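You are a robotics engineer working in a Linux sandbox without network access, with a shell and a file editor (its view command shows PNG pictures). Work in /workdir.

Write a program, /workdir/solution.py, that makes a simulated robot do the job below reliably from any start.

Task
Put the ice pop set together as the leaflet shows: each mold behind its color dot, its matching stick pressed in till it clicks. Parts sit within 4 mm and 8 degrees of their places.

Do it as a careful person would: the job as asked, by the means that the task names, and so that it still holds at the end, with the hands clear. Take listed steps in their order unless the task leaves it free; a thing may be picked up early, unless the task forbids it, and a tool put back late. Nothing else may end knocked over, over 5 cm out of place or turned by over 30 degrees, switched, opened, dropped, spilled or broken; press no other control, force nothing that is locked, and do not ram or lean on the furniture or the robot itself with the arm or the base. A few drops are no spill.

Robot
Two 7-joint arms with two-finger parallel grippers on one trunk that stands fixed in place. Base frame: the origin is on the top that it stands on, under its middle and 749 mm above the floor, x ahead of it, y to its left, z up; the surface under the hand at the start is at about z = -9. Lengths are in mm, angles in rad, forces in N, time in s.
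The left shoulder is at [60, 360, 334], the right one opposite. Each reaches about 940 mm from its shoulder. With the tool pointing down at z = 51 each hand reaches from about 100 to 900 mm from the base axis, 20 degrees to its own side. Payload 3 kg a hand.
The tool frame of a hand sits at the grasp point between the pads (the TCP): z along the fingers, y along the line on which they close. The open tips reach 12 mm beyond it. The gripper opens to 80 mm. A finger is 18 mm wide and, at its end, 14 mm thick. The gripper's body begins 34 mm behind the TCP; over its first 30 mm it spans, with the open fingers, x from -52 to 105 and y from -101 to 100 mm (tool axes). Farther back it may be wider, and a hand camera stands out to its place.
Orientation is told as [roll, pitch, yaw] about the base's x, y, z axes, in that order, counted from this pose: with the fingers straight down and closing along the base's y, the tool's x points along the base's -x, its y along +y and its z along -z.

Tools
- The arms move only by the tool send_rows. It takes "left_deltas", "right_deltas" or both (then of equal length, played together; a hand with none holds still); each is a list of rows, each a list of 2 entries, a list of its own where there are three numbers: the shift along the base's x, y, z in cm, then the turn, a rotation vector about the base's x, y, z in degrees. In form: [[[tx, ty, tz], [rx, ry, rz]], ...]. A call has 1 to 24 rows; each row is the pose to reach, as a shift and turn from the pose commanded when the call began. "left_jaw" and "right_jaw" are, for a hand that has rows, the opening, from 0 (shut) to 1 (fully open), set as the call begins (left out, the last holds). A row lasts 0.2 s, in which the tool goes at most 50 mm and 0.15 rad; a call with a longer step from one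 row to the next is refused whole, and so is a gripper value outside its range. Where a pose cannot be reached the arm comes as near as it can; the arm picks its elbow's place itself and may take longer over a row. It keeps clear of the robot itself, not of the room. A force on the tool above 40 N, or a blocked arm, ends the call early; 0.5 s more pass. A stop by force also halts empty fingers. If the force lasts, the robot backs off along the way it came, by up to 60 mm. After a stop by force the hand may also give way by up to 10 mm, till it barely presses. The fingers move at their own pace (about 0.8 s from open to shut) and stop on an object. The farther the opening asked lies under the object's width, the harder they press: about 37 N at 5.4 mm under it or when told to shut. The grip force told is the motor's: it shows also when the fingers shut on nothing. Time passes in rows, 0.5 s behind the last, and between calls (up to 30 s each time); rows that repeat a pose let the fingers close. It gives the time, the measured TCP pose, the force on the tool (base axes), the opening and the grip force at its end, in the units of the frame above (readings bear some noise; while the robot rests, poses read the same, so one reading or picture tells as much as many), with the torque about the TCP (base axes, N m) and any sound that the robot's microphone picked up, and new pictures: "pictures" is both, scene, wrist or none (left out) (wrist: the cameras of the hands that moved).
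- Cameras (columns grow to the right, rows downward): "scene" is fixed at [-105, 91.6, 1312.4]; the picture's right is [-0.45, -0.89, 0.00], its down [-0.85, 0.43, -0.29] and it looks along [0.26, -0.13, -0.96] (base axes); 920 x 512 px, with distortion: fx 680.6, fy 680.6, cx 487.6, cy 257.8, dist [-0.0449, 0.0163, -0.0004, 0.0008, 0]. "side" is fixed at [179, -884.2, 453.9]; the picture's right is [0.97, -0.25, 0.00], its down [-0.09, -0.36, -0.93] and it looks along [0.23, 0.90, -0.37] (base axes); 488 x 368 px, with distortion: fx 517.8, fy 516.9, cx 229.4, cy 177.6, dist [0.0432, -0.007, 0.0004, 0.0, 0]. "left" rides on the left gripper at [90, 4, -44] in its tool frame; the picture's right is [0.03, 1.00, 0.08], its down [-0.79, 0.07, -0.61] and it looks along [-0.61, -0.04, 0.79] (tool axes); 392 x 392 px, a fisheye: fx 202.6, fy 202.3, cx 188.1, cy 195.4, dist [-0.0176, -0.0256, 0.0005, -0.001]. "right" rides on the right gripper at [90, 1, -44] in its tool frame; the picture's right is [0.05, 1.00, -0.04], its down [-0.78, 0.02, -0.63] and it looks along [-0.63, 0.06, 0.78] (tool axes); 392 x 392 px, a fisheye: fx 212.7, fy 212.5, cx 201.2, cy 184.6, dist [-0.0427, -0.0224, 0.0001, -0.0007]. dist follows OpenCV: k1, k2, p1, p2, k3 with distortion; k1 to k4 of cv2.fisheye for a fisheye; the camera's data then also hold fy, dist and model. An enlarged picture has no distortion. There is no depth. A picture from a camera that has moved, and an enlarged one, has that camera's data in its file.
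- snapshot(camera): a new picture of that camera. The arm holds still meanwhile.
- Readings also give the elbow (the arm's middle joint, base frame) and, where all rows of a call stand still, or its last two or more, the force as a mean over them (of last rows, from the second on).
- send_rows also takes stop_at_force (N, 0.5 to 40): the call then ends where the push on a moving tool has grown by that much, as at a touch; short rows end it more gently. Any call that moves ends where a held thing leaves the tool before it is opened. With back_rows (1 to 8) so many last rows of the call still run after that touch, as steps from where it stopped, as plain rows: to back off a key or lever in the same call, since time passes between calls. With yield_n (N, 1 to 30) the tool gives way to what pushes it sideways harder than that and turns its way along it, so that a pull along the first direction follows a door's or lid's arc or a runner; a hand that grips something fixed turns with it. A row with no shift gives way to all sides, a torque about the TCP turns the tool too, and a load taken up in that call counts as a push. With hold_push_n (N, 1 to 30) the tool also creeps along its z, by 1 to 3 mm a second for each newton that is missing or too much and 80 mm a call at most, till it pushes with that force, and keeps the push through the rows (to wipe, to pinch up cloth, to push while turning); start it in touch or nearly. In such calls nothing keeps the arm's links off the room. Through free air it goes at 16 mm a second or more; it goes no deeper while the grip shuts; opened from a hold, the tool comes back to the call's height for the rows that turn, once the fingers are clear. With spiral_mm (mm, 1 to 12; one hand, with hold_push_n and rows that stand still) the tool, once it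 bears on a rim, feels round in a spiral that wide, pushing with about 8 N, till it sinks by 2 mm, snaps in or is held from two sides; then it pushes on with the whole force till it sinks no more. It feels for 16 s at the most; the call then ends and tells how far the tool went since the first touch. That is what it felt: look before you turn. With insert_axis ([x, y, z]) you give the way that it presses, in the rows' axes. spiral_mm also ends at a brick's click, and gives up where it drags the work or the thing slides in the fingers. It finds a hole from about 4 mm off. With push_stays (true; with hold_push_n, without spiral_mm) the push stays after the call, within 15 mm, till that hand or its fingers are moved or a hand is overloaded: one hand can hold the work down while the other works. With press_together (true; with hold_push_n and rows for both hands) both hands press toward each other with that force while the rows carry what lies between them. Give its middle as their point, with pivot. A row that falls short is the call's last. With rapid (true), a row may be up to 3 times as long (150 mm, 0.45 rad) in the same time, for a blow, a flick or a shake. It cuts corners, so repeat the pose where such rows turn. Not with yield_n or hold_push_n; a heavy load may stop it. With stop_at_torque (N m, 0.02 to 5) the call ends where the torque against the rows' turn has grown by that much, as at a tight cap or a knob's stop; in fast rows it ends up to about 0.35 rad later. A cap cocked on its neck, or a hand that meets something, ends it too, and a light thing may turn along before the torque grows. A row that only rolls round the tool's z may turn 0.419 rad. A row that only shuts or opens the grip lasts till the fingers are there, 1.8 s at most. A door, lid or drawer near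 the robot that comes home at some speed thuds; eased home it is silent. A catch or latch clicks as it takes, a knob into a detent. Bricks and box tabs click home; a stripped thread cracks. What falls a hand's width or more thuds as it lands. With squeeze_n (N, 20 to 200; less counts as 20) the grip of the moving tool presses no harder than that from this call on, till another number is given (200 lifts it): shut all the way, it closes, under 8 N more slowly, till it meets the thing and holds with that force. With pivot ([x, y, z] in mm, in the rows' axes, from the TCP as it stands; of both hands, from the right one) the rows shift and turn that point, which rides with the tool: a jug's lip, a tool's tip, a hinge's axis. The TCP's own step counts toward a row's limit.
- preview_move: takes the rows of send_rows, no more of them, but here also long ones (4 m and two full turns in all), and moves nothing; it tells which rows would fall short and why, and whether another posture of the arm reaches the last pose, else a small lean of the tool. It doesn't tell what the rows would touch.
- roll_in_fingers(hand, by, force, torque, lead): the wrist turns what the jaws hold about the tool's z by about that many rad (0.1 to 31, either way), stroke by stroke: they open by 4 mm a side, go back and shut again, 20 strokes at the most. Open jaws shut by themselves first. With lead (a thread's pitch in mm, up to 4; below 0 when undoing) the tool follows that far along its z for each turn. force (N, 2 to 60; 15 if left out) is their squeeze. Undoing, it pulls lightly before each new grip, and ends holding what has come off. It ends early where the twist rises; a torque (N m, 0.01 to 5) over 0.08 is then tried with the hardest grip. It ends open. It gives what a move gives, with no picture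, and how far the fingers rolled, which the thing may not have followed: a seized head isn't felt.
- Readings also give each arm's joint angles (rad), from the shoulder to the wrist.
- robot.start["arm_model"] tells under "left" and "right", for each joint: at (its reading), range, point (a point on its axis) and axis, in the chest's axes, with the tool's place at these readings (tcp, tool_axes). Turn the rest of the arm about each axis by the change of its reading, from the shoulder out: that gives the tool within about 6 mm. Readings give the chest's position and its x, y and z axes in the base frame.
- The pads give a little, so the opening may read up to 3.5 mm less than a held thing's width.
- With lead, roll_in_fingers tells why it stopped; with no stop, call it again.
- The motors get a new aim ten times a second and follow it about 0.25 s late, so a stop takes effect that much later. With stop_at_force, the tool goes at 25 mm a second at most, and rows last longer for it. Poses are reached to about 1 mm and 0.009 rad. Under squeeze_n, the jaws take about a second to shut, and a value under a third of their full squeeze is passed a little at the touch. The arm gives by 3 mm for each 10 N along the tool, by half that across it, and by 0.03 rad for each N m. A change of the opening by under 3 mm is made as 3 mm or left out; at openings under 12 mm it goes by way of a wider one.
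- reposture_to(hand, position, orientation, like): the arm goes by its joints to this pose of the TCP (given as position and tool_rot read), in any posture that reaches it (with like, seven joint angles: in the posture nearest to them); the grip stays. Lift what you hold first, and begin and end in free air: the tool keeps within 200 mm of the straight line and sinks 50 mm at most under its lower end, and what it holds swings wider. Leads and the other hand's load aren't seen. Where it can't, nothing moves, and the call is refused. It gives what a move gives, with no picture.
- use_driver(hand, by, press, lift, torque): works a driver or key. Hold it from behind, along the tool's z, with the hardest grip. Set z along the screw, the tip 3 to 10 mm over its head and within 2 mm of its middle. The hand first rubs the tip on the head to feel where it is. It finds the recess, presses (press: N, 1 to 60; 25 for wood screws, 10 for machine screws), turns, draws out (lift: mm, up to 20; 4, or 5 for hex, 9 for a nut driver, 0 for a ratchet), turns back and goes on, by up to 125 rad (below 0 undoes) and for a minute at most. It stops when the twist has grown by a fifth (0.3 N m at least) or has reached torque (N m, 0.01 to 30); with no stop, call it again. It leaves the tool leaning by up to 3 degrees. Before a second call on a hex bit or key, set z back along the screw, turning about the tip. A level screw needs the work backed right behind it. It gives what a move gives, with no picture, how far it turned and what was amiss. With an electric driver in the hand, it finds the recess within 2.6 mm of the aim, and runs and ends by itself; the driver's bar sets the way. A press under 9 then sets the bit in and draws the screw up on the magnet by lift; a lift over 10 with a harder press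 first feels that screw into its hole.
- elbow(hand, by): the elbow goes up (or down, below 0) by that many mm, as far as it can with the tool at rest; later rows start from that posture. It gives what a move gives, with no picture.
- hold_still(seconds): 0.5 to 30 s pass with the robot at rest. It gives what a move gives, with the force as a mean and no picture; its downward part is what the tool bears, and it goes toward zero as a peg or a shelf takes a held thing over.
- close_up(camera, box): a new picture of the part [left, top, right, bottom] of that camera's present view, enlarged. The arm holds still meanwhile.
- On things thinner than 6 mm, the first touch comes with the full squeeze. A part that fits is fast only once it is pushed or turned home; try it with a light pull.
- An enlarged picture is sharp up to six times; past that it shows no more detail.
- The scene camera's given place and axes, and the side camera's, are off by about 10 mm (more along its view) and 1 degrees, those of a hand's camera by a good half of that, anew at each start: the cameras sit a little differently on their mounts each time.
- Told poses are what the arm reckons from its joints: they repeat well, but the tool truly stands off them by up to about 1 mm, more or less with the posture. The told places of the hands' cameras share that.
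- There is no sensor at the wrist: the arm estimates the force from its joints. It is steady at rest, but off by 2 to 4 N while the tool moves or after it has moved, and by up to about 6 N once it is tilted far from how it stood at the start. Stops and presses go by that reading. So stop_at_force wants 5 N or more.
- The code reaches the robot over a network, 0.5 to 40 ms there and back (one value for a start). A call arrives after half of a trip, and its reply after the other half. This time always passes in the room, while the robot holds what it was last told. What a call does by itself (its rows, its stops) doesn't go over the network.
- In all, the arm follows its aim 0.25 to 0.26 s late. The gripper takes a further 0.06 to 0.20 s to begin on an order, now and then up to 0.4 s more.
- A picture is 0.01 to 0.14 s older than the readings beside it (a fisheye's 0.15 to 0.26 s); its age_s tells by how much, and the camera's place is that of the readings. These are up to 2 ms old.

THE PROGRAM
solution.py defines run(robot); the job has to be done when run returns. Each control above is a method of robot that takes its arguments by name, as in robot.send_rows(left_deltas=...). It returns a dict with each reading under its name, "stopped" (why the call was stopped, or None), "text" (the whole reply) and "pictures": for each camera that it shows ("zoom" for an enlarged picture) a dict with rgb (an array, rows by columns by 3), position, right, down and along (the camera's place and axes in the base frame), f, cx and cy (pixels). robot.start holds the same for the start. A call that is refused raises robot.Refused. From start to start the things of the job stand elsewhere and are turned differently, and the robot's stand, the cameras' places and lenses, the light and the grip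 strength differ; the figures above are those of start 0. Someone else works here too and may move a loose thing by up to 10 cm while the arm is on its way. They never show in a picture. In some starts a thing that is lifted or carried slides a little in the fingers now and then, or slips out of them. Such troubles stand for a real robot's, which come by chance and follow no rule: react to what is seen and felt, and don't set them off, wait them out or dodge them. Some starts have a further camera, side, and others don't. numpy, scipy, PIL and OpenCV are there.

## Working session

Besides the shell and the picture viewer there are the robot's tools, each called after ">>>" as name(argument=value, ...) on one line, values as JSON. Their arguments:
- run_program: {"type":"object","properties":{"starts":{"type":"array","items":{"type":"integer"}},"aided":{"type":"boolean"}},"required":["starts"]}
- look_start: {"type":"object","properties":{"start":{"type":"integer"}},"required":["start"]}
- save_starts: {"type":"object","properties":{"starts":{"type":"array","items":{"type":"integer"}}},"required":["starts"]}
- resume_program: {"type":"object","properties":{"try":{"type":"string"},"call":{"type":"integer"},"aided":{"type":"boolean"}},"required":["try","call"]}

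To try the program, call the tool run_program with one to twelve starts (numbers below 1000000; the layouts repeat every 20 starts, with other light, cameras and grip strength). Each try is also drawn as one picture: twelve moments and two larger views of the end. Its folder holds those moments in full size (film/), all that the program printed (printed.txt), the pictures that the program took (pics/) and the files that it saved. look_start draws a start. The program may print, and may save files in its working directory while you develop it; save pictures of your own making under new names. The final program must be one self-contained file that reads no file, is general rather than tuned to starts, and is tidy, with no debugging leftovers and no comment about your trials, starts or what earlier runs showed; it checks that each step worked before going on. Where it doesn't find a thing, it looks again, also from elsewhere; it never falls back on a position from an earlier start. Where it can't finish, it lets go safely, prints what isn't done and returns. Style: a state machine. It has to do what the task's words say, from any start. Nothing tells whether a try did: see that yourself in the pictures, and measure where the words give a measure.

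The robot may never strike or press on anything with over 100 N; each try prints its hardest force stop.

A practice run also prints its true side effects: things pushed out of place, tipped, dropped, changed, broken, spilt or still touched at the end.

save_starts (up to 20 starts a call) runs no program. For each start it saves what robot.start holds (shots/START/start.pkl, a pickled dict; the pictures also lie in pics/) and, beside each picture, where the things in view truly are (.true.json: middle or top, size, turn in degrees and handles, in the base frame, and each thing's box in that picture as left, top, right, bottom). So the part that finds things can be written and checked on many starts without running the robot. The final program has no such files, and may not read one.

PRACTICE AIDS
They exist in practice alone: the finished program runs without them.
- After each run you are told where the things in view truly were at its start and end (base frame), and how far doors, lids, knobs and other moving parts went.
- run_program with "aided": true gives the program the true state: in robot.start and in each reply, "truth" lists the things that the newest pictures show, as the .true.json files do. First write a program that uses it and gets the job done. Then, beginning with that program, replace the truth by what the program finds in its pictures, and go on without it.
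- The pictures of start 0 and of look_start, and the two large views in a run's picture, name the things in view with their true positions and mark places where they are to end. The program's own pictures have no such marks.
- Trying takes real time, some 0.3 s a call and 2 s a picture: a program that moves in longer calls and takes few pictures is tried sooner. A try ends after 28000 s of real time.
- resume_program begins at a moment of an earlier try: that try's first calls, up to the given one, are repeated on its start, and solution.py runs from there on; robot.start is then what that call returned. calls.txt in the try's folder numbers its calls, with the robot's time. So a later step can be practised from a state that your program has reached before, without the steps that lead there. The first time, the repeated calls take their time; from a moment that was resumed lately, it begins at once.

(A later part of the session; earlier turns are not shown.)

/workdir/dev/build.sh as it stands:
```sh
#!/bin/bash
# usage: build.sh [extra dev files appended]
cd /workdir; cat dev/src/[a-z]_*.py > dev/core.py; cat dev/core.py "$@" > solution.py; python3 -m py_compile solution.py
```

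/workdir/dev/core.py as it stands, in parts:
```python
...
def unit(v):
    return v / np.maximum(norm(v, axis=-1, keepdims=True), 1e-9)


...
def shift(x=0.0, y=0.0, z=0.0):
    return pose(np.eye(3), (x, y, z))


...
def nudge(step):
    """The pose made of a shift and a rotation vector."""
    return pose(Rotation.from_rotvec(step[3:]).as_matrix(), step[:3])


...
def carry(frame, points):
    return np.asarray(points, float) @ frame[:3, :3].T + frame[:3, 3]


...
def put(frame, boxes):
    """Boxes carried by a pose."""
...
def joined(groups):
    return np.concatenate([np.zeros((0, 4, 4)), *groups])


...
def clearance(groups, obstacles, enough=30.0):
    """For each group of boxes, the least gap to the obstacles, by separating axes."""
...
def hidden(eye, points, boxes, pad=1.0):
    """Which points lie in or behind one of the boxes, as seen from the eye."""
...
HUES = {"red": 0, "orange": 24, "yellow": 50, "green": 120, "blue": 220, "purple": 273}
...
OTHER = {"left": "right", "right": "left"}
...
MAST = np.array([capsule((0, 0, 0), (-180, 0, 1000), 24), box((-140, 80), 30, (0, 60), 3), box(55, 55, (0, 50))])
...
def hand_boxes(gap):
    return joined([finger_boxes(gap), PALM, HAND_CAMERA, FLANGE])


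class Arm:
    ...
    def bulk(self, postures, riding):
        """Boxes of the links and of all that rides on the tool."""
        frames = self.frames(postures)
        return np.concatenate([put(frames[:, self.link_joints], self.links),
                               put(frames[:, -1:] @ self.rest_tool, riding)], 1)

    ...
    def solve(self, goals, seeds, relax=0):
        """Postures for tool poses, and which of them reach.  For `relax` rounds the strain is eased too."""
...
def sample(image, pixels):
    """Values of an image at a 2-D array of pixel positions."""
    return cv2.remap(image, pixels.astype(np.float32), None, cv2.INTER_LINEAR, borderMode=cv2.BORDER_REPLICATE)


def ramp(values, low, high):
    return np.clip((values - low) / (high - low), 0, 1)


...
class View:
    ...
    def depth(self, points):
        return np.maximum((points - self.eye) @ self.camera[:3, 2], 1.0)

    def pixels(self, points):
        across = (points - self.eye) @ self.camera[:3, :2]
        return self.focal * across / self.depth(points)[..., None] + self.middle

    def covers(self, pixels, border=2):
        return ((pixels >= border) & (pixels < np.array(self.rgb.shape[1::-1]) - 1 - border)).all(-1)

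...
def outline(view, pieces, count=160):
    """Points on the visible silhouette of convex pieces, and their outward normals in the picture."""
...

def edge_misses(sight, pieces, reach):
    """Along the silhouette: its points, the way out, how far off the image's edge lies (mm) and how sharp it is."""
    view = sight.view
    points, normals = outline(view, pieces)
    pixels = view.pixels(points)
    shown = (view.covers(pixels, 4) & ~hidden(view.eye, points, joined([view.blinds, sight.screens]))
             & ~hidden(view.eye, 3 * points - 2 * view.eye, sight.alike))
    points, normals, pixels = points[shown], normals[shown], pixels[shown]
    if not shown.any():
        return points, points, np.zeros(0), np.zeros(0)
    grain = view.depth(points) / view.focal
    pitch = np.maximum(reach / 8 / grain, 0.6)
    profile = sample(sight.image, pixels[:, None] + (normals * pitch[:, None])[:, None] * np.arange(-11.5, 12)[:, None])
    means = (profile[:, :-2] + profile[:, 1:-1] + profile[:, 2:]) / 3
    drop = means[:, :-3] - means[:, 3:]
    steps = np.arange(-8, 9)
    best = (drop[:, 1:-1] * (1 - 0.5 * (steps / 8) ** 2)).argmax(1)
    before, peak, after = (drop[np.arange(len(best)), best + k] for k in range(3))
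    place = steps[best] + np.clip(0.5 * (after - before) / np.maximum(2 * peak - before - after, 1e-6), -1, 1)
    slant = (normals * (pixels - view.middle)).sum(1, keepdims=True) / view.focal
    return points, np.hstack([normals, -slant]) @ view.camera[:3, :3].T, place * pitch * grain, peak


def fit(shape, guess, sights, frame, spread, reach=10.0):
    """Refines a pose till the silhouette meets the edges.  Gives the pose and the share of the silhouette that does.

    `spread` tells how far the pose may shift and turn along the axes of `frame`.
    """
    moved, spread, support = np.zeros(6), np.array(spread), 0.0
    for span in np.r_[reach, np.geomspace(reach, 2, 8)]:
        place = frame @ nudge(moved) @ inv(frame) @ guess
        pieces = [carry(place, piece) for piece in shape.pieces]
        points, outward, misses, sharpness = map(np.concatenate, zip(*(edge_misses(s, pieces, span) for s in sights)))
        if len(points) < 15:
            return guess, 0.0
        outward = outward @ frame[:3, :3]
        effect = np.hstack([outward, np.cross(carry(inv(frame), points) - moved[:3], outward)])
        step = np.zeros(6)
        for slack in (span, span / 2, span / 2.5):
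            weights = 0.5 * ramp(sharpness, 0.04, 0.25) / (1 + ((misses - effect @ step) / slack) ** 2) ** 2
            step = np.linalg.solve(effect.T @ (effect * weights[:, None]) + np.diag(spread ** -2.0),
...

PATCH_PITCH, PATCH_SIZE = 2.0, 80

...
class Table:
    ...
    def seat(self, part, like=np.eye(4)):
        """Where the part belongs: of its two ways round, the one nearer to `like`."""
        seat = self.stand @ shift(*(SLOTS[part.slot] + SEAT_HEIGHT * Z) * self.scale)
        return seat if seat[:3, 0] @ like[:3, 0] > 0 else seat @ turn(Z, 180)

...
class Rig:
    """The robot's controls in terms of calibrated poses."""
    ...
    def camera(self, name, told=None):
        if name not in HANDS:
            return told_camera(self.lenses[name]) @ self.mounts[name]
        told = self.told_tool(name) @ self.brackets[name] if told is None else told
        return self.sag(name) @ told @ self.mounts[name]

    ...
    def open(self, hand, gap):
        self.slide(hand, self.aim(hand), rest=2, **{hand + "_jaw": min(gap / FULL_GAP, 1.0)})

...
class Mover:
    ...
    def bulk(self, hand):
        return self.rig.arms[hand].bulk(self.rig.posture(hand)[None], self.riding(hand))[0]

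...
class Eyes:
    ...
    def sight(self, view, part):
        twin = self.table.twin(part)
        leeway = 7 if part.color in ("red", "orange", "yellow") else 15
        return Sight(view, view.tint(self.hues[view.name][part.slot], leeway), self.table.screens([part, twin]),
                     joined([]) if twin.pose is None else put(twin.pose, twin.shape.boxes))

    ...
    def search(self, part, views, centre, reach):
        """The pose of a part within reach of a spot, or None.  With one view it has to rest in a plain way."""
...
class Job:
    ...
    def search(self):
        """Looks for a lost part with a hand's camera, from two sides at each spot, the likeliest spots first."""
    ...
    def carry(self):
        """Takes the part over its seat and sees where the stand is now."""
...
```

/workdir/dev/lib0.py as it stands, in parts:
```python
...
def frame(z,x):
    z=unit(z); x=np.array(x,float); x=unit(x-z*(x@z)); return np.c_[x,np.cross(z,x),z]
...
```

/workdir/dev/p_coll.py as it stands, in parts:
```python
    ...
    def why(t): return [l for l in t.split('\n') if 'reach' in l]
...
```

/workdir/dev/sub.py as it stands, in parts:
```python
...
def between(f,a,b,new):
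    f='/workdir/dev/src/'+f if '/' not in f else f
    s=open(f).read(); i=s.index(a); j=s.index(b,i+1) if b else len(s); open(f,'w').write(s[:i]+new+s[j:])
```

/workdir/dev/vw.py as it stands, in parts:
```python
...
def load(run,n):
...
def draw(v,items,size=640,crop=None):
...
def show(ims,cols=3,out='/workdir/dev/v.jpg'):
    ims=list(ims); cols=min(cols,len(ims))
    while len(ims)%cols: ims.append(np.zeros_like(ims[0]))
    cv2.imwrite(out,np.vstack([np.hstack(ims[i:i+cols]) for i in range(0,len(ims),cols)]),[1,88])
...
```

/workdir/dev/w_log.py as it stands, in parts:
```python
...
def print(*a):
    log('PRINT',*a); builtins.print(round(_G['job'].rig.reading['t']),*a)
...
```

>>> run_program(starts=[6])

```text
start 6: the program ran to its end; ended at 301 s after 258 calls; force stops 0; side effects: none; picture: runs/012_start6/film.png
truly, at the start (base frame, mm): ice pop stand middle [320.0, 14.0, 22.0], turned 29.0 degrees; red ice pop mold middle [311.0, 273.0, 14.0], turned 91.0 degrees; orange ice pop mold middle [293.0, 202.0, 14.0], turned 90.0 degrees; yellow ice pop mold middle [445.0, 359.0, 14.0], turned 74.0 degrees; green ice pop mold middle [427.0, 281.0, 14.0], turned 97.0 degrees; blue ice pop mold middle [449.0, 190.0, 14.0], turned 53.0 degrees; purple ice pop mold middle [310.0, 355.0, 14.0], turned 91.0 degrees; red ice pop stick middle [412.0, -352.0, 61.0], turned -76.0 degrees; orange ice pop stick middle [328.0, -283.0, 61.0], turned 105.0 degrees; yellow ice pop stick middle [329.0, -353.0, 61.0], turned 91.0 degrees; green ice pop stick middle [327.0, -212.0, 61.0], turned -88.0 degrees; blue ice pop stick middle [410.0, -212.0, 61.0], turned 91.0 degrees; purple ice pop stick middle [411.0, -282.0, 61.0], turned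 91.0 degrees; bamboo drying board middle [369.0, -282.0, 30.0], turned -89.0 degrees; leaflet middle [630.0, -12.0, 130.0], turned -90.0 degrees; mold tray middle [372.0, 274.0, 5.0], turned -89.0 degrees
truly, at the end (base frame, mm): ice pop stand middle [320.0, 14.0, 22.0], turned 29.0 degrees; red ice pop mold middle [311.0, 273.0, 14.0], turned 91.0 degrees; orange ice pop mold middle [293.0, 202.0, 14.0], turned 90.0 degrees; yellow ice pop mold middle [445.0, 359.0, 14.0], turned 74.0 degrees; green ice pop mold middle [427.0, 281.0, 14.0], turned 97.0 degrees; blue ice pop mold middle [449.0, 190.0, 14.0], turned 53.0 degrees; purple ice pop mold middle [310.0, 355.0, 14.0], turned 91.0 degrees; red ice pop stick middle [412.0, -352.0, 61.0], turned -76.0 degrees; orange ice pop stick middle [328.0, -283.0, 61.0], turned 105.0 degrees; yellow ice pop stick middle [329.0, -353.0, 61.0], turned 91.0 degrees; green ice pop stick middle [327.0, -212.0, 61.0], turned -88.0 degrees; blue ice pop stick middle [410.0, -212.0, 61.0], turned 91.0 degrees; purple ice pop stick middle [411.0, -282.0, 61.0], turned 91.0 degrees; bamboo drying board middle [369.0, -282.0, 30.0], turned -89.0 degrees; leaflet middle [630.0, -12.0, 130.0], turned -90.0 degrees
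87
right hand would fall short: row 12, 13, 14, 15, 16, 17, 18, 19, 20, 21, 22, 23 (row 12: the arm would meet the other arm; short by 8.0 mm and 0.0 rad; no clear posture reaches the last pose from here)
```

```bash
cd /workdir/dev && cat > t8.py <<'EOF'
from core import *
import pickle,re
np.set_printoptions(precision=0,suppress=True,linewidth=170)
out=pickle.load(open('../runs/012_start6/coll.pkl','rb')); st=pickle.load(open('../runs/012_start6/start.pkl','rb'))
class R: start=st
rig=Rig(R)
hb=hand_boxes(80); names=['f']*6+['palm0','palm1','palm2','cam','stalk','flange','plug']
ln=['sh','up1','up2','elb','fa1','fa2','fa3','wr','w6']
for o in out:
    h=o['hand']; oa=rig.arms[OTHER[h]]; arm=rig.arms[h]
    if o['kind']=='preview':
        m=re.search(r'\(row (\d+): (.*?); short by ([\d.]+)',o['text'])
        if not m: print('none',o['text'][:100]); continue
        k=int(m[1])-1; g=o['goals']; way=unit((g[1]-g[0])[:3,3]); tool=shift(*(-way*float(m[3])))@g[k]; why=m[2]; mine=put(tool,hb); nn=names
    else:
        tool=o['tool']; why=re.search(r': ([^:]*?); short',' '.join(o['text'])); why=why and why[1]; mine=arm.bulk(o['q'][None],hb)[0][4:]; nn=ln[4:]+names
    tgt=oa if o['tag']=='other' else arm
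    obs=joined([tgt.column,tgt.bulk((o['other'] if o['tag']=='other' else o['q'])[None],hb)[0][:(9 if o['tag']=='other' else 1)]]) if o['tag']!='mast' else MAST
    on=['col','foot','plate']+ln if o['tag']!='mast' else ['mast','m1','m2']
    C=np.array([[clearance(a[None,None],b[None],200)[0] for b in obs] for a in mine])
    idx=np.dstack(np.unravel_index(np.argsort(C,axis=None),C.shape))[0][:3]
    print(o['tag'],o['kind'][:4],tool[:3,3],'r%.0f'%norm((tool[:3,3]-tgt.points[0])[:2]),(why or '').replace('the arm would meet the ','')[:22],[f'{nn[i]}-{on[j]} {C[i,j]:.0f}' for i,j in idx],o.get('acc',''))
EOF
python3 t8.py
```

```text
other prev [255. 292.  20.] r206 other arm ['palm0-foot 35', 'palm1-foot 48', 'palm0-col 49'] 
other prev [247. 295.  85.] r198 robot's body ['palm0-col 42', 'palm1-col 44', 'palm0-foot 55'] 
other real [208. 308. 255.] r157 other arm ['palm1-sh 4', 'palm0-col 4', 'palm1-up1 5'] 0
other prev [179. 282.  20.] r142 robot's body ['f-plate 5', 'f-plate 23', 'f-plate 34'] 
other prev [183. 280.  85.] r147 robot's body ['f-foot 46', 'palm2-col 49', 'flange-sh 54'] 
other real [182. 280. 197.] r145 other arm ['plug-sh 6', 'palm2-sh 11', 'palm1-sh 17'] 0
other prev [193. 294.  20.] r148 robot's body ['f-plate 23', 'palm0-foot 36', 'f-foot 36'] 
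other prev [194. 293.  85.] r150 robot's body ['f-foot 43', 'palm2-col 52', 'palm0-col 53'] 
other real [180. 300. 210.] r135 other arm ['palm2-sh 14', 'flange-sh 27', 'plug-sh 28'] 0
other prev [228. 308.  20.] r176 robot's body ['palm0-foot 14', 'f-plate 25', 'palm0-col 28'] 
other prev [236. 305.  85.] r184 robot's body ['palm0-col 36', 'palm1-col 40', 'palm0-foot 50'] 
other real [216. 311. 186.] r163 other arm ['plug-sh -12', 'palm1-sh -11', 'palm0-col 17'] 0
other prev [232. 245.  20.] r207 robot's body ['palm0-foot 27', 'f-plate 36', 'f-plate 36'] 
other prev [234. 244.  85.] r209 other arm ['palm1-col 45', 'palm0-col 45', 'flange-sh 45'] 
other real [246. 236. 200.] r224 other arm ['palm1-sh 7', 'palm0-sh 23', 'fa3-sh 51'] 0
other prev [193. 245.  20.] r176 robot's body ['f-plate 7', 'palm0-foot 18', 'palm1-foot 22'] 
other prev [199. 241.  85.] r183 other arm ['flange-sh 16', 'palm1-col 30', 'plug-col 33'] 
other real [204. 236. 179.] r189 other arm ['plug-sh -21', 'palm1-sh -3', 'w6-sh 22'] 0
other prev [224. 244.  20.] r201 robot's body ['flange-sh 2', 'flange-col 25', 'flange-up1 31'] 
other prev [269. 212.  85.] r256 other arm ['flange-sh 18', 'flange-up1 77', 'flange-col 78'] 
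other real [258. 219. 204.] r243 other arm ['w6-sh 22', 'flange-sh 28', 'plug-sh 46'] 0
other prev [187. 238.  20.] r176 robot's body ['palm0-foot 20', 'f-plate 23', 'palm1-foot 24'] 
other prev [194. 232.  85.] r185 other arm ['flange-sh 17', 'palm1-col 33', 'plug-col 35'] 
other real [209. 217. 256.] r207 other arm ['plug-sh 18', 'cam-sh 18', 'palm1-sh 22'] 0
other prev [240. 324.  20.] r184 other arm ['palm0-foot 22', 'palm1-foot 28', 'palm1-col 31'] 
other prev [242. 323.  85.] r186 robot's body ['palm1-col 33', 'plug-col 34', 'flange-sh 38'] 
other real [255. 321. 236.] r199 other arm ['cam-sh 24', 'fa3-sh 33', 'plug-sh 37'] 0
other prev [160. 238.  20.] r158 other arm ['flange-sh 10', 'palm2-foot 31', 'f-plate 35'] 
other prev [180. 214.  85.] r189 other arm ['flange-sh 19', 'plug-sh 65', 'palm2-col 77'] 
other real [184. 209. 220.] r195 other arm ['palm2-sh 22', 'flange-sh 26', 'plug-sh 32'] 0
other prev [253. 314.  20.] r198 robot's body ['plug-col 13', 'palm1-col 17', 'palm1-foot 21'] 
other prev [311. 300.  85.] r258 other arm ['plug-col 73', 'palm1-col 77', 'flange-sh 80'] 
other real [328. 296. 179.] r275 other arm ['fa3-sh 17', 'wr-sh 43', 'plug-sh 55'] 4
other prev [258. 291.  20.] r210 robot's body ['palm0-foot 27', 'palm1-foot 29', 'palm1-col 38'] 
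other prev [258. 291.  85.] r210 robot's body ['flange-sh 35', 'palm1-col 38', 'palm0-col 40'] 
other real [279. 283. 233.] r232 other arm ['palm1-sh 7', 'palm0-sh 25', 'palm1-up1 59'] 0
other prev [259. 368.  20.] r199 robot's body ['palm0-foot 24', 'palm1-foot 37', 'palm0-col 38'] 
other prev [264. 368.  85.] r204 robot's body ['palm0-col 43', 'palm1-col 44', 'palm0-foot 56'] 
other real [260. 368. 226.] r200 other arm ['palm1-sh 19', 'palm0-sh 28', 'plug-sh 30'] 0
other prev [222. 363.  20.] r162 robot's body ['palm2-foot 32', 'f-plate 38', 'f-plate 39'] 
other prev [270. 364.  85.] r210 other arm ['flange-sh 80', 'palm2-col 94', 'palm1-col 95'] 
other real [292. 365. 171.] r232 other arm ['fa3-sh 20', 'wr-sh 42', 'fa3-col 70'] 4
other prev [263. 344.  20.] r204 robot's body ['palm0-foot 25', 'palm1-foot 33', 'palm1-col 38'] 
other prev [266. 343.  85.] r207 other arm ['palm1-col 41', 'palm0-col 43', 'palm0-foot 53'] 
other real [255. 344. 242.] r196 other arm ['palm1-sh 10', 'palm0-sh 13', 'palm1-up1 30'] 0
other prev [219. 331.  20.] r162 robot's body ['flange-sh 32', 'palm2-foot 35', 'f-plate 49'] 
other prev [242. 327.  85.] r185 other arm ['flange-sh 38', 'palm2-col 73', 'flange-up1 77'] 
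other real [214. 332. 238.] r156 other arm ['palm2-sh 12', 'plug-sh 16', 'flange-sh 20'] 4
other prev [159. 263.  20.] r139 robot's body ['f-plate 18', 'f-plate 25', 'f-plate 38'] 
other prev [167. 255.  85.] r150 robot's body ['palm2-col 58', 'flange-sh 63', 'f-foot 66'] 
other real [163. 259. 203.] r144 other arm ['palm2-sh 13', 'flange-sh 24', 'plug-sh 26'] 0
other prev [208. 245.  20.] r187 robot's body ['f-plate 5', 'palm0-foot 19', 'f-plate 24'] 
other prev [208. 245.  85.] r187 robot's body ['palm0-col 33', 'palm1-col 36', 'palm0-foot 47'] 
other real [234. 224. 235.] r221 other arm ['palm1-sh 13', 'palm0-sh 18', 'f-sh 58'] 4
other prev [242. 260.  20.] r207 robot's body ['palm0-foot 28', 'f-plate 37', 'f-plate 37'] 
other prev [250. 256.  85.] r217 other arm ['palm1-col 53', 'palm0-col 53', 'flange-sh 59'] 
other real [244. 260. 184.] r209 other arm ['palm1-sh 6', 'plug-sh 8', 'palm0-sh 25'] 4
own prev [167. 258.  20.] r148 robot's body ['f-plate 18', 'cam-col 29', 'f-plate 38'] 
own prev [148. 276.  85.] r121 robot's body ['cam-col 2', 'stalk-col 19', 'f-foot 38'] 
own real [141. 283. 163.] r111 robot's body ['cam-col -7', 'cam-sh 7', 'stalk-col 10'] 4
own prev [239. 264.  20.] r203 joint 4 at its end (1  ['f-plate 53', 'f-plate 61', 'f-plate 66'] 
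own prev [262. 252.  85.] r229 joint 4 at its end (1  ['f-plate 99', 'f-plate 117', 'f-plate 126'] 
own real [234. 268. 159.] r196 robot's body ['fa3-sh -9', 'wr-sh 9', 'fa3-col 32'] 12
own prev [185. 246.  20.] r169 joint 4 at its end (1  ['f-plate 17', 'f-plate 38', 'f-plate 49'] 
own prev [204. 228.  85.] r195 joint 4 at its end (1  ['f-plate 84', 'f-foot 94', 'f-plate 104'] 
own real [177. 252. 165.] r159 robot's body ['fa3-sh -8', 'wr-sh 9', 'fa3-col 21'] 12
own prev [177. 269.  20.] r148 joint 4, 7 at its end  ['f-plate 24', 'f-plate 28', 'f-plate 43'] 
own prev [193. 256.  85.] r169 joint 4, 7 at its end  ['f-foot 73', 'palm2-col 81', 'f-plate 84'] 
own real [189. 260. 170.] r163 joint 4, 7 at its end  ['wr-sh 41', 'w6-sh 46', 'palm2-sh 67'] 0
own prev [197. 309.  20.] r146 robot's body ['f-plate 13', 'f-plate 28', 'cam-col 29'] 
own prev [195. 310.  85.] r144 joint 4 at its end (1  ['cam-col 27', 'stalk-col 44', 'f-foot 54'] 
own real [163. 322. 170.] r110 robot's body ['cam-col -6', 'cam-sh 6', 'stalk-col 11'] 4
mast prev [127. -38.  20.] r403 robot's body ['f-m1 -12', 'palm0-m1 -8', 'f-m1 -6'] 
mast prev [ 82. -28.  85.] r388 robot's body ['palm1-mast 2', 'palm0-mast 7', 'f-m1 11'] 
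mast real [ 60. -22. 203.] r382 robot's body ['fa3-mast 1', 'palm1-mast 6', 'wr-mast 10'] 0
mast prev [133. -91.  20.] r457 robot's body ['cam-m1 -9', 'cam-m2 4', 'stalk-m1 5'] 
mast prev [103. -75.  85.] r437 robot's body ['cam-mast 10', 'stalk-mast 27', 'f-m1 43'] 
mast real [ 70. -58. 209.] r418 robot's body ['cam-mast -4', 'fa3-mast -1', 'stalk-mast 13'] 4
mast prev [113.  66.  20.] r299 robot's body ['palm0-m1 -8', 'f-m2 -8', 'f-m2 -1'] 
mast prev [92. 57. 85.] r305 robot's body ['palm0-mast -1', 'palm1-mast 4', 'f-m1 11'] 
mast real [ 74.  50. 212.] r311 robot's body ['palm0-mast -0', 'palm1-mast 6', 'f-mast 32'] 0
mast prev [86.  6. 20.] r354 robot's body ['palm0-m1 -8', 'f-m1 4', 'palm0-m2 5'] 
mast prev [65.  5. 85.] r355 robot's body ['f-m1 11', 'palm2-mast 12', 'f-m1 16'] 
mast real [ 36.   4. 213.] r357 robot's body ['palm2-mast 7', 'fa3-mast 16', 'wr-mast 16'] 4
mast prev [ 129. -103.   20.] r468 robot's body ['palm0-m1 -8', 'palm0-m2 12', 'f-m1 17'] 
mast prev [114. -94.  85.] r457 robot's body ['f-m1 19', 'f-m1 31', 'f-m2 36'] 
mast real [ 84. -76. 218.] r436 robot's body ['fa3-mast 0', 'wr-mast 14', 'palm1-mast 40'] 4
```

```bash
cd /workdir/dev && grep -n -A22 "PRESS green stick" ../runs/011_start2/log.txt | cut -c1-170 | head -26; cat > t9.py <<'EOF'
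from vw import *
import glob,collections
for run in sys.argv[1:]:
    st=collections.defaultdict(list); seen=set()
    for f in sorted(glob.glob(f'../runs/{run}/v/*.pkl')):
        v,tb,e=load(run,int(f[-7:-4]))
        key=(v.name,tuple(v.camera[:3,2:].ravel().round(1)//np.array([.1,10]*3)))
        if not tb or all(p.pose is None for p in tb.parts) or key in seen: continue
        seen.add(key)
        for p in tb.parts:
            t=v.d['truth'].get(f'{p.color} ice pop {p.kind}')
            h=v.d['hold']; place=p.pose
            if h and h[1]==str(p): place=v.d['tools'][h[0]]@h[2]
            if not t or place is None or norm(carry(place,p.shape.middle)-t['centre'])>5: continue
            m=np.zeros(v.rgb.shape[:2],'u1')
            px=[v.pixels(carry(place,q)) for q in p.shape.pieces[:2]]
            if not all(v.covers(q).all() for q in px): continue
            for q in px: cv2.fillConvexPoly(m,cv2.convexHull(np.int32(q)),1)
            hs=v.hsv[m>0]; d=(hs[:,0]-e.hues[v.name][p.slot]+180)%360-180; k=(abs(d)<30)&(hs[:,1]>0.3)
            if k.mean()>0.6: st[v.name,p.color].append((np.median(d[k]),np.median(hs[k,1])))
    print(run,{k:np.round(x).astype(int).tolist() for k,x in e.hues.items()})
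    for n in ('scene','left','right'):
        print('  ',n,' | '.join('%s %d..%d s%.2f'%(c[0],*np.percentile(np.array(st[n,c])[:,0],(0,100)),np.array(st[n,c])[:,1].min()) for c in HUES if st[n,c]))
EOF
python3 t9.py 011_start{0,1,2,6}
```

```text
693:1262.2 == PRESS green stick call 654
694-1264.5     send left [311.5 -69.5 108.9] off [-0.2  0.3  0.5] gap 11.6 F [-0.1 -0.1  0.6]   
695-1265.6     send left [311.6 -69.7 103.9] off [-0.1  0.1  0.5] gap 11.6 F [-0.6 -0.8  0.8]   
696-1266.7     send left [311.6 -69.5 100.3] off [-0.1  0.3 -0.1] gap 11.6 F [-0.1 -1.   1.2]   
697-1267.8     send left [312.4 -70.  100. ] off [ 0.7 -0.2  1.6] gap 11.6 F [-0.4 -0.2  5.1]   
698-1269.0     send left [312.5 -70.1  99.8] off [ 0.8 -0.3  3.4] gap 11.6 F [-0.8  0.2  8.3]   
699-1270.1     send left [312.4 -70.3  99.5] off [ 0.7 -0.5  5.1] gap 11.6 F [-0.6  0.3 11.9]   
700-1271.2     send left [312.1 -70.8  99.3] off [ 0.4 -1.   6.9] gap 11.6 F [-0.9  0.8 16.5]   
701-1272.3     send left [312.3 -71.3  99. ] off [ 0.6 -1.5  8.6] gap 11.6 F [-1.4  1.8 19. ]   
702-1273.5     send left [312.4 -71.4  99.3] off [ 0.7 -1.6 10.9] gap 11.6 F [-2.4  1.1 23.9] NOT REACHED  
703-1274.6     send left [313.3 -71.5  98.2] off [ 1.6 -1.7 11.8] gap 11.6 F [-0.8  0.3  3.4] NOT REACHED stopped in row 3 (left hand): the force on the tool passed its l
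704-1275.3     send left [313.2 -71.4  98.2] off [-0.1  0.1 -0.5] gap 11.6 F [-0.8 -0.6  0.8]   ['stops so far: 1, the hardest at 49 N']
705-1276.6     send left [313.2 -71.4  98.4] off [-0.1  0.1 -0.3] gap 21.8 F [-0.9 -0.5  0.5]   ['stops so far: 1, the hardest at 49 N']
706-1277.7     send left [312.5 -71.3 118.6] off [-1.   0.8 -0.1] gap 21.8 F [-1.8 -0.9 -1.6]   ['stops so far: 1, the hardest at 49 N']
707-1279.4     send left [313.1 -72.2 208.5] off [-0.4 -0.1 -0.2] gap 21.8 F [-0.6 -1.2 -0.8]   ['stops so far: 1, the hardest at 49 N']
708-1279.4 == CHECK green stick call 668
709-1279.4   stand 168 True [0.94] [279.   -6.3  40. ] 92.6 ('TRUE', [278.0, -6.0], 93.0)
710-1279.4   refit green stick [168] [0.73] [2.7 2.4] ERR [ 1.1 -5.  -4.6] tilt 2/7
711-1279.4 PRINT green stick, check: it didn't click
712-1279.4 == RECOVER green stick call 669
713-1280.4     send left [313.1 -72.2 208.4] off [-0.4 -0.1 -0.3] gap 21.8 F [-0.5 -1.2 -1. ]   ['stops so far: 1, the hardest at 49 N']
714-1281.3     send right [ 469.7 -599.6  348.9] off [-0.   0.2 -0.3] gap 27.8 F [ 0.6 -0.8  0.6]   ['stops so far: 1, the hardest at 49 N']
715-1281.3 == SURVEY green stick call 671
011_start0 {'scene': [50, 24, 1, 273, 220, 119], 'left': [49, 24, 358, 273, 219, 121], 'right': [48, 24, 0, 271, 223, 117]}
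   scene r 4..4 s0.74 | o -1..0 s0.75 | y -1..1 s0.73 | g -1..5 s0.57 | b -1..0 s0.71
   left r 6..23 s0.73 | o -2..22 s0.71 | y -17..2 s0.63 | g -7..4 s0.51 | b 0..5 s0.54 | p -2..0 s0.61
   right r -1..18 s0.64 | o -5..27 s0.64 | y -1..4 s0.63 | g 0..6 s0.47 | b -4..2 s0.54 | p 0..5 s0.48
011_start1 {'scene': [54, 31, 11, 277, 225, 133], 'left': [54, 29, 10, 276, 226, 135], 'right': [52, 29, 11, 275, 230, 129]}
   scene r -5..-5 s0.70 | o -5..-5 s0.93 | g -5..-5 s0.61 | b -2..-2 s0.80 | p -5..-5 s0.69
   left r -5..-4 s0.74 | o -5..23 s0.79 | y -1..-1 s0.90 | g -10..-6 s0.59 | b -3..-1 s0.73 | p -5..0 s0.61
   right r -6..-5 s0.74 | o -4..-1 s0.83 | y -3..0 s0.88 | g -9..-3 s0.45 | b -8..-3 s0.68 | p -4..0 s0.58
011_start2 {'scene': [51, 27, 4, 273, 221, 124], 'left': [51, 26, 4, 272, 222, 127], 'right': [50, 22, 3, 272, 224, 123]}
   scene r 0..1 s0.80 | o -1..0 s0.90 | y -1..-1 s0.92 | g -2..-2 s0.65 | b 0..0 s0.74 | p 1..1 s0.63
   left r 0..10 s0.73 | o -20..25 s0.80 | y -3..0 s0.72 | g -5..-3 s0.56 | b -1..1 s0.72 | p 0..4 s0.58
   right r 0..3 s0.64 | o 0..3 s0.66 | y -22..0 s0.80 | g -4..-1 s0.55 | b -2..2 s0.47 | p 0..8 s0.50
011_start6 {'scene': [47, 21, 353, 271, 216, 113], 'left': [47, 22, 353, 270, 216, 114], 'right': [47, 14, 352, 270, 218, 115]}
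   scene r 3..9 s0.71 | o 0..0 s0.80 | y 1..1 s0.94 | g 0..4 s0.62 | b 3..3 s0.74 | p 6..6 s0.66
   left r 3..10 s0.64 | o -20..0 s0.67 | y -27..1 s0.62 | g 0..5 s0.45 | b 0..9 s0.59 | p 0..6 s0.54
   right r 4..11 s0.56 | o -12..9 s0.65 | y -10..3 s0.73 | g -10..5 s0.45 | b 1..6 s0.55 | p 0..12 s0.51
```

```bash
cd /workdir/dev && cat > t7.py <<'EOF'
from vw import *
ims=[]
for run,n,c in (('011_start2',86,'orange'),('011_start2',87,'orange'),('011_start2',167,'green'),('011_start2',168,'green'),('011_start6',301,'blue'),('011_start6',310,'green')):
    v,tb,e=load(run,n); p=tb.by[c+' mold']
    print(n,carry(tb.seat(p),p.shape.middle),[(t['centre'],t['tilt'],t['yaw']) for k,t in v.d['truth'].items() if c in k])
    ims.append(draw(v,[],420,(tb.seat(p)[:3,3],60)))
show(ims)
EOF
python3 t7.py; grep -A16 "PRESS orange stick" ../runs/011_start2/log.txt | cut -c1-120 | head -16;  grep -A10 "PRESS yellow stick" ../runs/011_start2/log.txt | cut -c1-120 | head -16
```

```text
86 [248.32  -6.92  39.65] [([249.0, -6.0, 39.0], 0, 93.0), ([248.0, -8.0, 165.0], 1, -88.0)]
87 [248.32  -6.92  39.65] [([249.0, -8.0, 39.0], 0, 93.0), ([249.0, -12.0, 74.0], 8, -87.0)]
167 [312.16 -68.85  39.65] [([312.0, -69.0, 39.0], 0, 93.0), ([312.0, -65.0, 168.0], 0, -87.0)]
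168 [312.16 -68.85  39.65] [([312.0, -68.0, 39.0], 0, 92.0), ([312.0, -65.0, 74.0], 7, -88.0)]
301 [336.19 -14.32  46.62] [([336.0, -13.0, 46.0], 0, 29.0), ([336.0, -13.0, 82.0], 5, 29.0)]
310 [276.48 -47.15  46.62] [([276.0, -46.0, 46.0], 0, 29.0), ([276.0, -46.0, 81.0], 2, -151.0)]
 534.5 == PRESS orange stick call 387
 536.9     send left [248.4  -4.9 111.1] off [ 0.1  0.3 -0.4] gap 11.6 F [-0.1  0.   0.1]   
 538.0     send left [248.5  -4.9 106.2] off [ 0.2  0.2 -0.3] gap 11.6 F [-0.3  0.1  0.5]   
 539.1     send left [248.2  -4.9 103.8] off [-0.1  0.2  0.3] gap 11.6 F [ 0.4  0.4 -0.5]   
 540.2     send left [248.5  -4.9 101.8] off [0.2 0.2 0.3] gap 11.6 F [ 0.5  0.2 -0.8]   
 541.3     send left [248.3  -5.  100.9] off [0.  0.1 1.4] gap 11.6 F [-0.1  1.2  3.2]   
 542.5     send left [248.4  -5.1 100.6] off [0.1 0.  3.1] gap 11.6 F [-1.   1.6  7.3]   
 543.6     send left [248.7  -5.5 100.4] off [ 0.4 -0.4  4.9] gap 11.6 F [-1.8  2.2 12.8]   
 544.7     send left [248.6  -6.2 100.3] off [ 0.3 -1.1  6.8] gap 11.6 F [-0.9  2.5 17.6]   
 545.8     send left [249.   -6.5 100.2] off [ 0.7 -1.4  8.7] gap 11.6 F [-2.3  2.2 22.3]   
 546.9     send left [249.1  -7.1 100.2] off [ 0.8 -2.  10.7] gap 11.6 F [-2.8  3.1 27.3]   
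 548.0     send left [249.1  -7.3 100. ] off [ 0.8 -2.2 12.5] gap 11.6 F [-2.9  3.8 29.3]   
 549.2     send left [249.4  -7.1 100.5] off [0.3 0.2 0. ] gap 11.6 F [-0.1  0.6  0.3]   
 552.9 == CHECK orange stick call 402
 552.9   stand 87 True [1.0] [278.6  -5.7  40. ] 92.7 ('TRUE', [278.0, -6.0], 93.0)
 552.9   refit orange stick [87] [0.75] [4.3 3.5] ERR [0.7 2.5 1.6] tilt 4/8
 482.9 == PRESS yellow stick call 351
 485.2     send right [245.2  55.9 111.4] off [-0.1  0.5 -0.2] gap 11.6 F [1.3 0.2 1.1]   
 486.3     send right [245.4  55.7 106.5] off [ 0.1  0.3 -0.1] gap 11.6 F [ 1.3 -0.4  0.2]   
 487.4     send right [245.1  55.6 103.7] off [-0.2  0.2  0.1] gap 11.6 F [ 0.8 -0.4  1.2]   
 488.6     send right [245.3  55.8 101.8] off [-0.   0.4  0.2] gap 11.6 F [1.3 0.  0.2]   
 489.7     send right [245.4  56.1 101.7] off [0.1 0.7 2.1] gap 11.6 F [ 1.1 -1.2  5.4]   
 490.8     send right [245.2  55.8  99.8] off [-0.1  0.4  2.2] gap 11.6 F [ 1.3 -0.6  6.8]   ['heard: snap']
 491.9     send right [245.5  56.6  99.8] off [0.2 1.2 4.2] gap 11.6 F [ 1.1 -1.3 11.2]   
 493.0     send right [245.7  56.8  99.7] off [0.4 1.4 6.1] gap 11.6 F [ 0.8 -3.6 16.7]   
 493.9     send right [245.7  56.8 100.1] off [-0.  -0.  -0.1] gap 11.6 F [ 1.2 -0.8  0.6]   
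 497.9 == CHECK yellow stick call 363
```

View /workdir/dev/v.jpg

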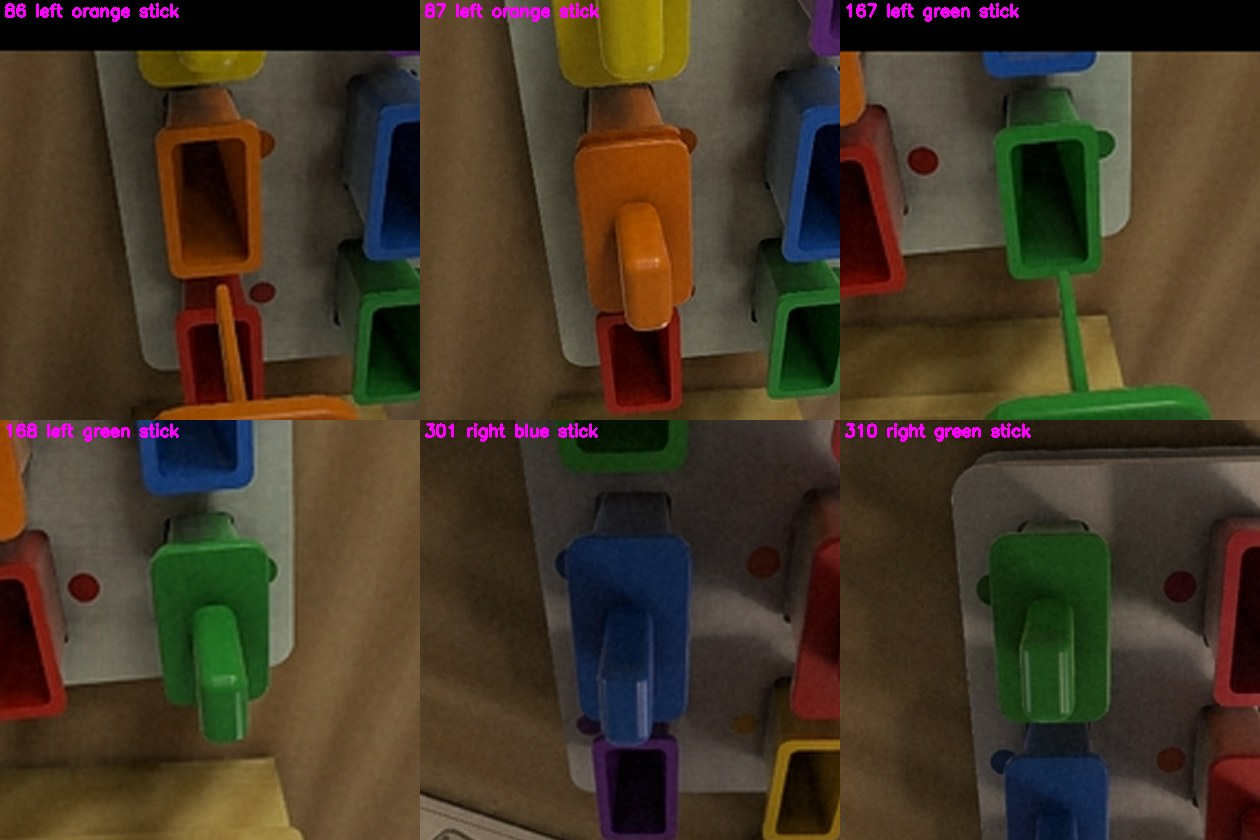

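```bash
cd /workdir/dev && python3 - <<'EOF'
from sub import *
between('src/f_parts.py','def edge_misses','PATCH_PITCH, PATCH_SIZE =','''def edge_misses(sight, pieces, reach):
    """Along the silhouette: its points, the way out, how far off the image's edge lies (mm) and how sharp it is."""
    view = sight.view
    points, normals = outline(view, pieces)
    pixels = view.pixels(points)
    shown = (view.covers(pixels, 4) & ~hidden(view.eye, points, joined([view.blinds, sight.screens]))
             & ~hidden(view.eye, 3 * points - 2 * view.eye, sight.alike))
    points, normals, pixels = points[shown], normals[shown], pixels[shown]
    if not shown.any():
        return points, points, np.zeros(0), np.zeros(0)
    grain = view.depth(points) / view.focal
    pitch = np.maximum(reach / 8 / grain, 0.7)

    def across(image, steps):
        return sample(image, pixels[:, None] + (normals * pitch[:, None])[:, None] * steps[..., None])

    profile = across(sight.image, np.arange(-10.5, 11))
    means = (profile[:, :-2] + profile[:, 1:-1] + profile[:, 2:]) / 3
    drop = means[:, :-3] - means[:, 3:]
    steps = np.arange(-8, 9)
    best = (drop * (1 - 0.5 * (steps / 8) ** 2)).argmax(1)
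    # The edge lies where the colors of its two sides are mixed half and half.
    place = steps[best]
    for _ in range(2):
        colors = across(view.rgb, place[:, None] + np.arange(-4.5, 5)) ** GAMMA
        colors -= colors[:, -2:].mean(1, keepdims=True)
        contrast = colors[:, :2].mean(1, keepdims=True)
        shares = (colors[:, 2:-2] * contrast).sum(2) / ((contrast ** 2).sum(2) + 1)
        place = place + np.clip(shares, 0, 1).sum(1) - 3
    slant = (normals * (pixels - view.middle)).sum(1, keepdims=True) / view.focal
    outward = np.hstack([normals, -slant]) @ view.camera[:3, :3].T
    return points, outward, place * pitch * grain, drop[np.arange(len(best)), best]


def fit(shape, guess, sights, frame, spread, reach=10.0):
    """Refines a pose till the silhouette meets the edges.  Gives the pose and the share of the silhouette that does.

    `spread` tells how far the pose may shift and turn along the axes of `frame`.
    """
    moved, spread, support = np.zeros(7), np.r_[spread, SWELL], 0.0
    grain = max(sight.view.depth(guess[:3, 3]) / sight.view.focal for sight in sights)
    for span in np.r_[reach, np.geomspace(reach, 2, 8)]:
        place = frame @ nudge(moved[:6]) @ inv(frame) @ guess
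        pieces = [carry(place, piece) for piece in shape.pieces]
        points, outward, misses, sharpness = map(np.concatenate, zip(*(edge_misses(s, pieces, span) for s in sights)))
        if len(points) < 15:
            return guess, 0.0
        outward, misses = outward @ frame[:3, :3], misses - moved[6]
        effect = np.column_stack([outward, np.cross(carry(inv(frame), points) - moved[:3], outward), np.ones(len(points))])
        step = np.zeros(7)
        for slack in (span, span / 2, span / 2.5):
            weights = 0.5 * ramp(sharpness, 0.04, 0.25) / (1 + ((misses - effect @ step) / slack) ** 2) ** 2
            step = np.linalg.solve(effect.T @ (effect * weights[:, None]) + np.diag(spread ** -2.0),
                                   effect.T @ (weights * misses) - moved / spread ** 2)
        moved += step
        support = np.mean(ramp(abs(misses - effect @ step) - grain / 2, 1.5, 0.5) * ramp(sharpness, 0.03, 0.1))
    return frame @ nudge(moved[:6]) @ inv(frame) @ guess, support


GAMMA, SWELL = 1.0, 0.3
''')
EOF
cat sub.py; cp core.py core_old.py; cd ..; dev/build.sh; cd dev; cat > t10.py <<'EOF'
from vw import *
import glob,re,core_old,os
cases=[]
for run in ['011_start%d'%k for k in (0,1,2,6)]:
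    L=open(f'../runs/{run}/log.txt').read(); seen=set()
    for m in re.finditer(r'refit (\w+ \w+) \[(\d+)\]',L):
        v,tb,e=load(run,int(m[2])); p=tb.by[m[1]]; t=v.d['truth'].get(f'{p.color} ice pop {p.kind}')
        key=(m[1],tuple(v.eye//15))
        if not t or p.pose is None or key in seen or norm(p.middle-t['centre'])>8 or v.d['part']!=m[1]: continue
        if norm(p.middle-carry(tb.seat(p),p.shape.middle))<30: continue
        seen.add(key); s=e.sight(v,p); del v.hsv,v.raw
        cases.append((run,p,s,shift(*(t['centre']-p.middle))@p.pose,np.array(t['centre'])))
print(len(cases))
def ev(f,label):
    E=[]
    for run,p,s,g,c in cases:
        pl,sup=f(p.shape,g,[s],shift(*c),(15,15,15,.01,.01,.4),5)
        E.append(((carry(pl,p.shape.middle)-c)@unit(c-s.view.eye)/norm(c-s.view.eye)*100,sup))
    E=np.array(E); print(label,'sup %.2f'%E[:,1].mean(),end=' ')
    for kind in('mold','stick'):
        print(kind,end=' ')
        for run in sorted({c[0] for c in cases}):
            k=[c[0]==run and c[1].kind==kind for c in cases]; print('%5.1f±%.1f'%(E[k,0].mean(),E[k,0].std()),end=' ')
    print()
ev(core_old.fit,'old     ')
for g in (1,1.6,2.2):
    for sw in (0.001,0.3):
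        core.GAMMA,core.SWELL=g,sw; ev(core.fit,'%.1f %.2f'%(g,sw))
EOF
python3 t10.py
```

```text
def sub(f,a,b):
    f='/workdir/dev/src/'+f if '/' not in f else f
    s=open(f).read(); assert s.count(a)==1,(f,s.count(a),a); open(f,'w').write(s.replace(a,b))
def between(f,a,b,new):
    f='/workdir/dev/src/'+f if '/' not in f else f
    s=open(f).read(); i=s.index(a); j=s.index(b,i+1) if b else len(s); open(f,'w').write(s[:i]+new+s[j:])
93
old      sup 0.87 mold  -0.1±0.8  -1.4±1.9   0.7±0.5   1.0±1.1 stick  -0.5±3.0   0.9±1.3   0.2±3.0   0.9±1.9 
1.0 0.00 sup 0.88 mold   0.6±0.7  -1.0±1.7   0.7±0.4   1.5±1.0 stick   0.5±0.7   0.2±0.7   0.7±0.4   0.5±0.8 
1.0 0.30 sup 0.88 mold   0.6±0.9  -0.6±1.9   0.7±0.6   1.7±1.4 stick   0.6±0.6   0.2±0.6   0.8±0.4   0.6±0.8 
1.6 0.00 sup 0.87 mold   0.5±0.9  -1.1±1.7   0.5±0.4   1.7±1.3 stick   0.5±0.6   0.1±0.5   0.5±0.4   0.5±0.8 
1.6 0.30 sup 0.88 mold   0.5±1.1  -0.6±2.0   0.7±0.9   2.0±1.5 stick   0.6±0.6   0.2±0.5   0.7±0.5   0.6±0.8 
2.2 0.00 sup 0.87 mold   0.5±1.1  -0.9±1.9   0.9±0.9   2.0±1.2 stick   0.6±0.6   0.2±0.4   0.6±0.4   0.5±0.8 
2.2 0.30 sup 0.87 mold   0.4±1.4  -0.4±2.1   1.4±1.6   2.2±1.5 stick   0.7±0.5   0.3±0.5   0.7±0.4   0.7±0.8 
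```

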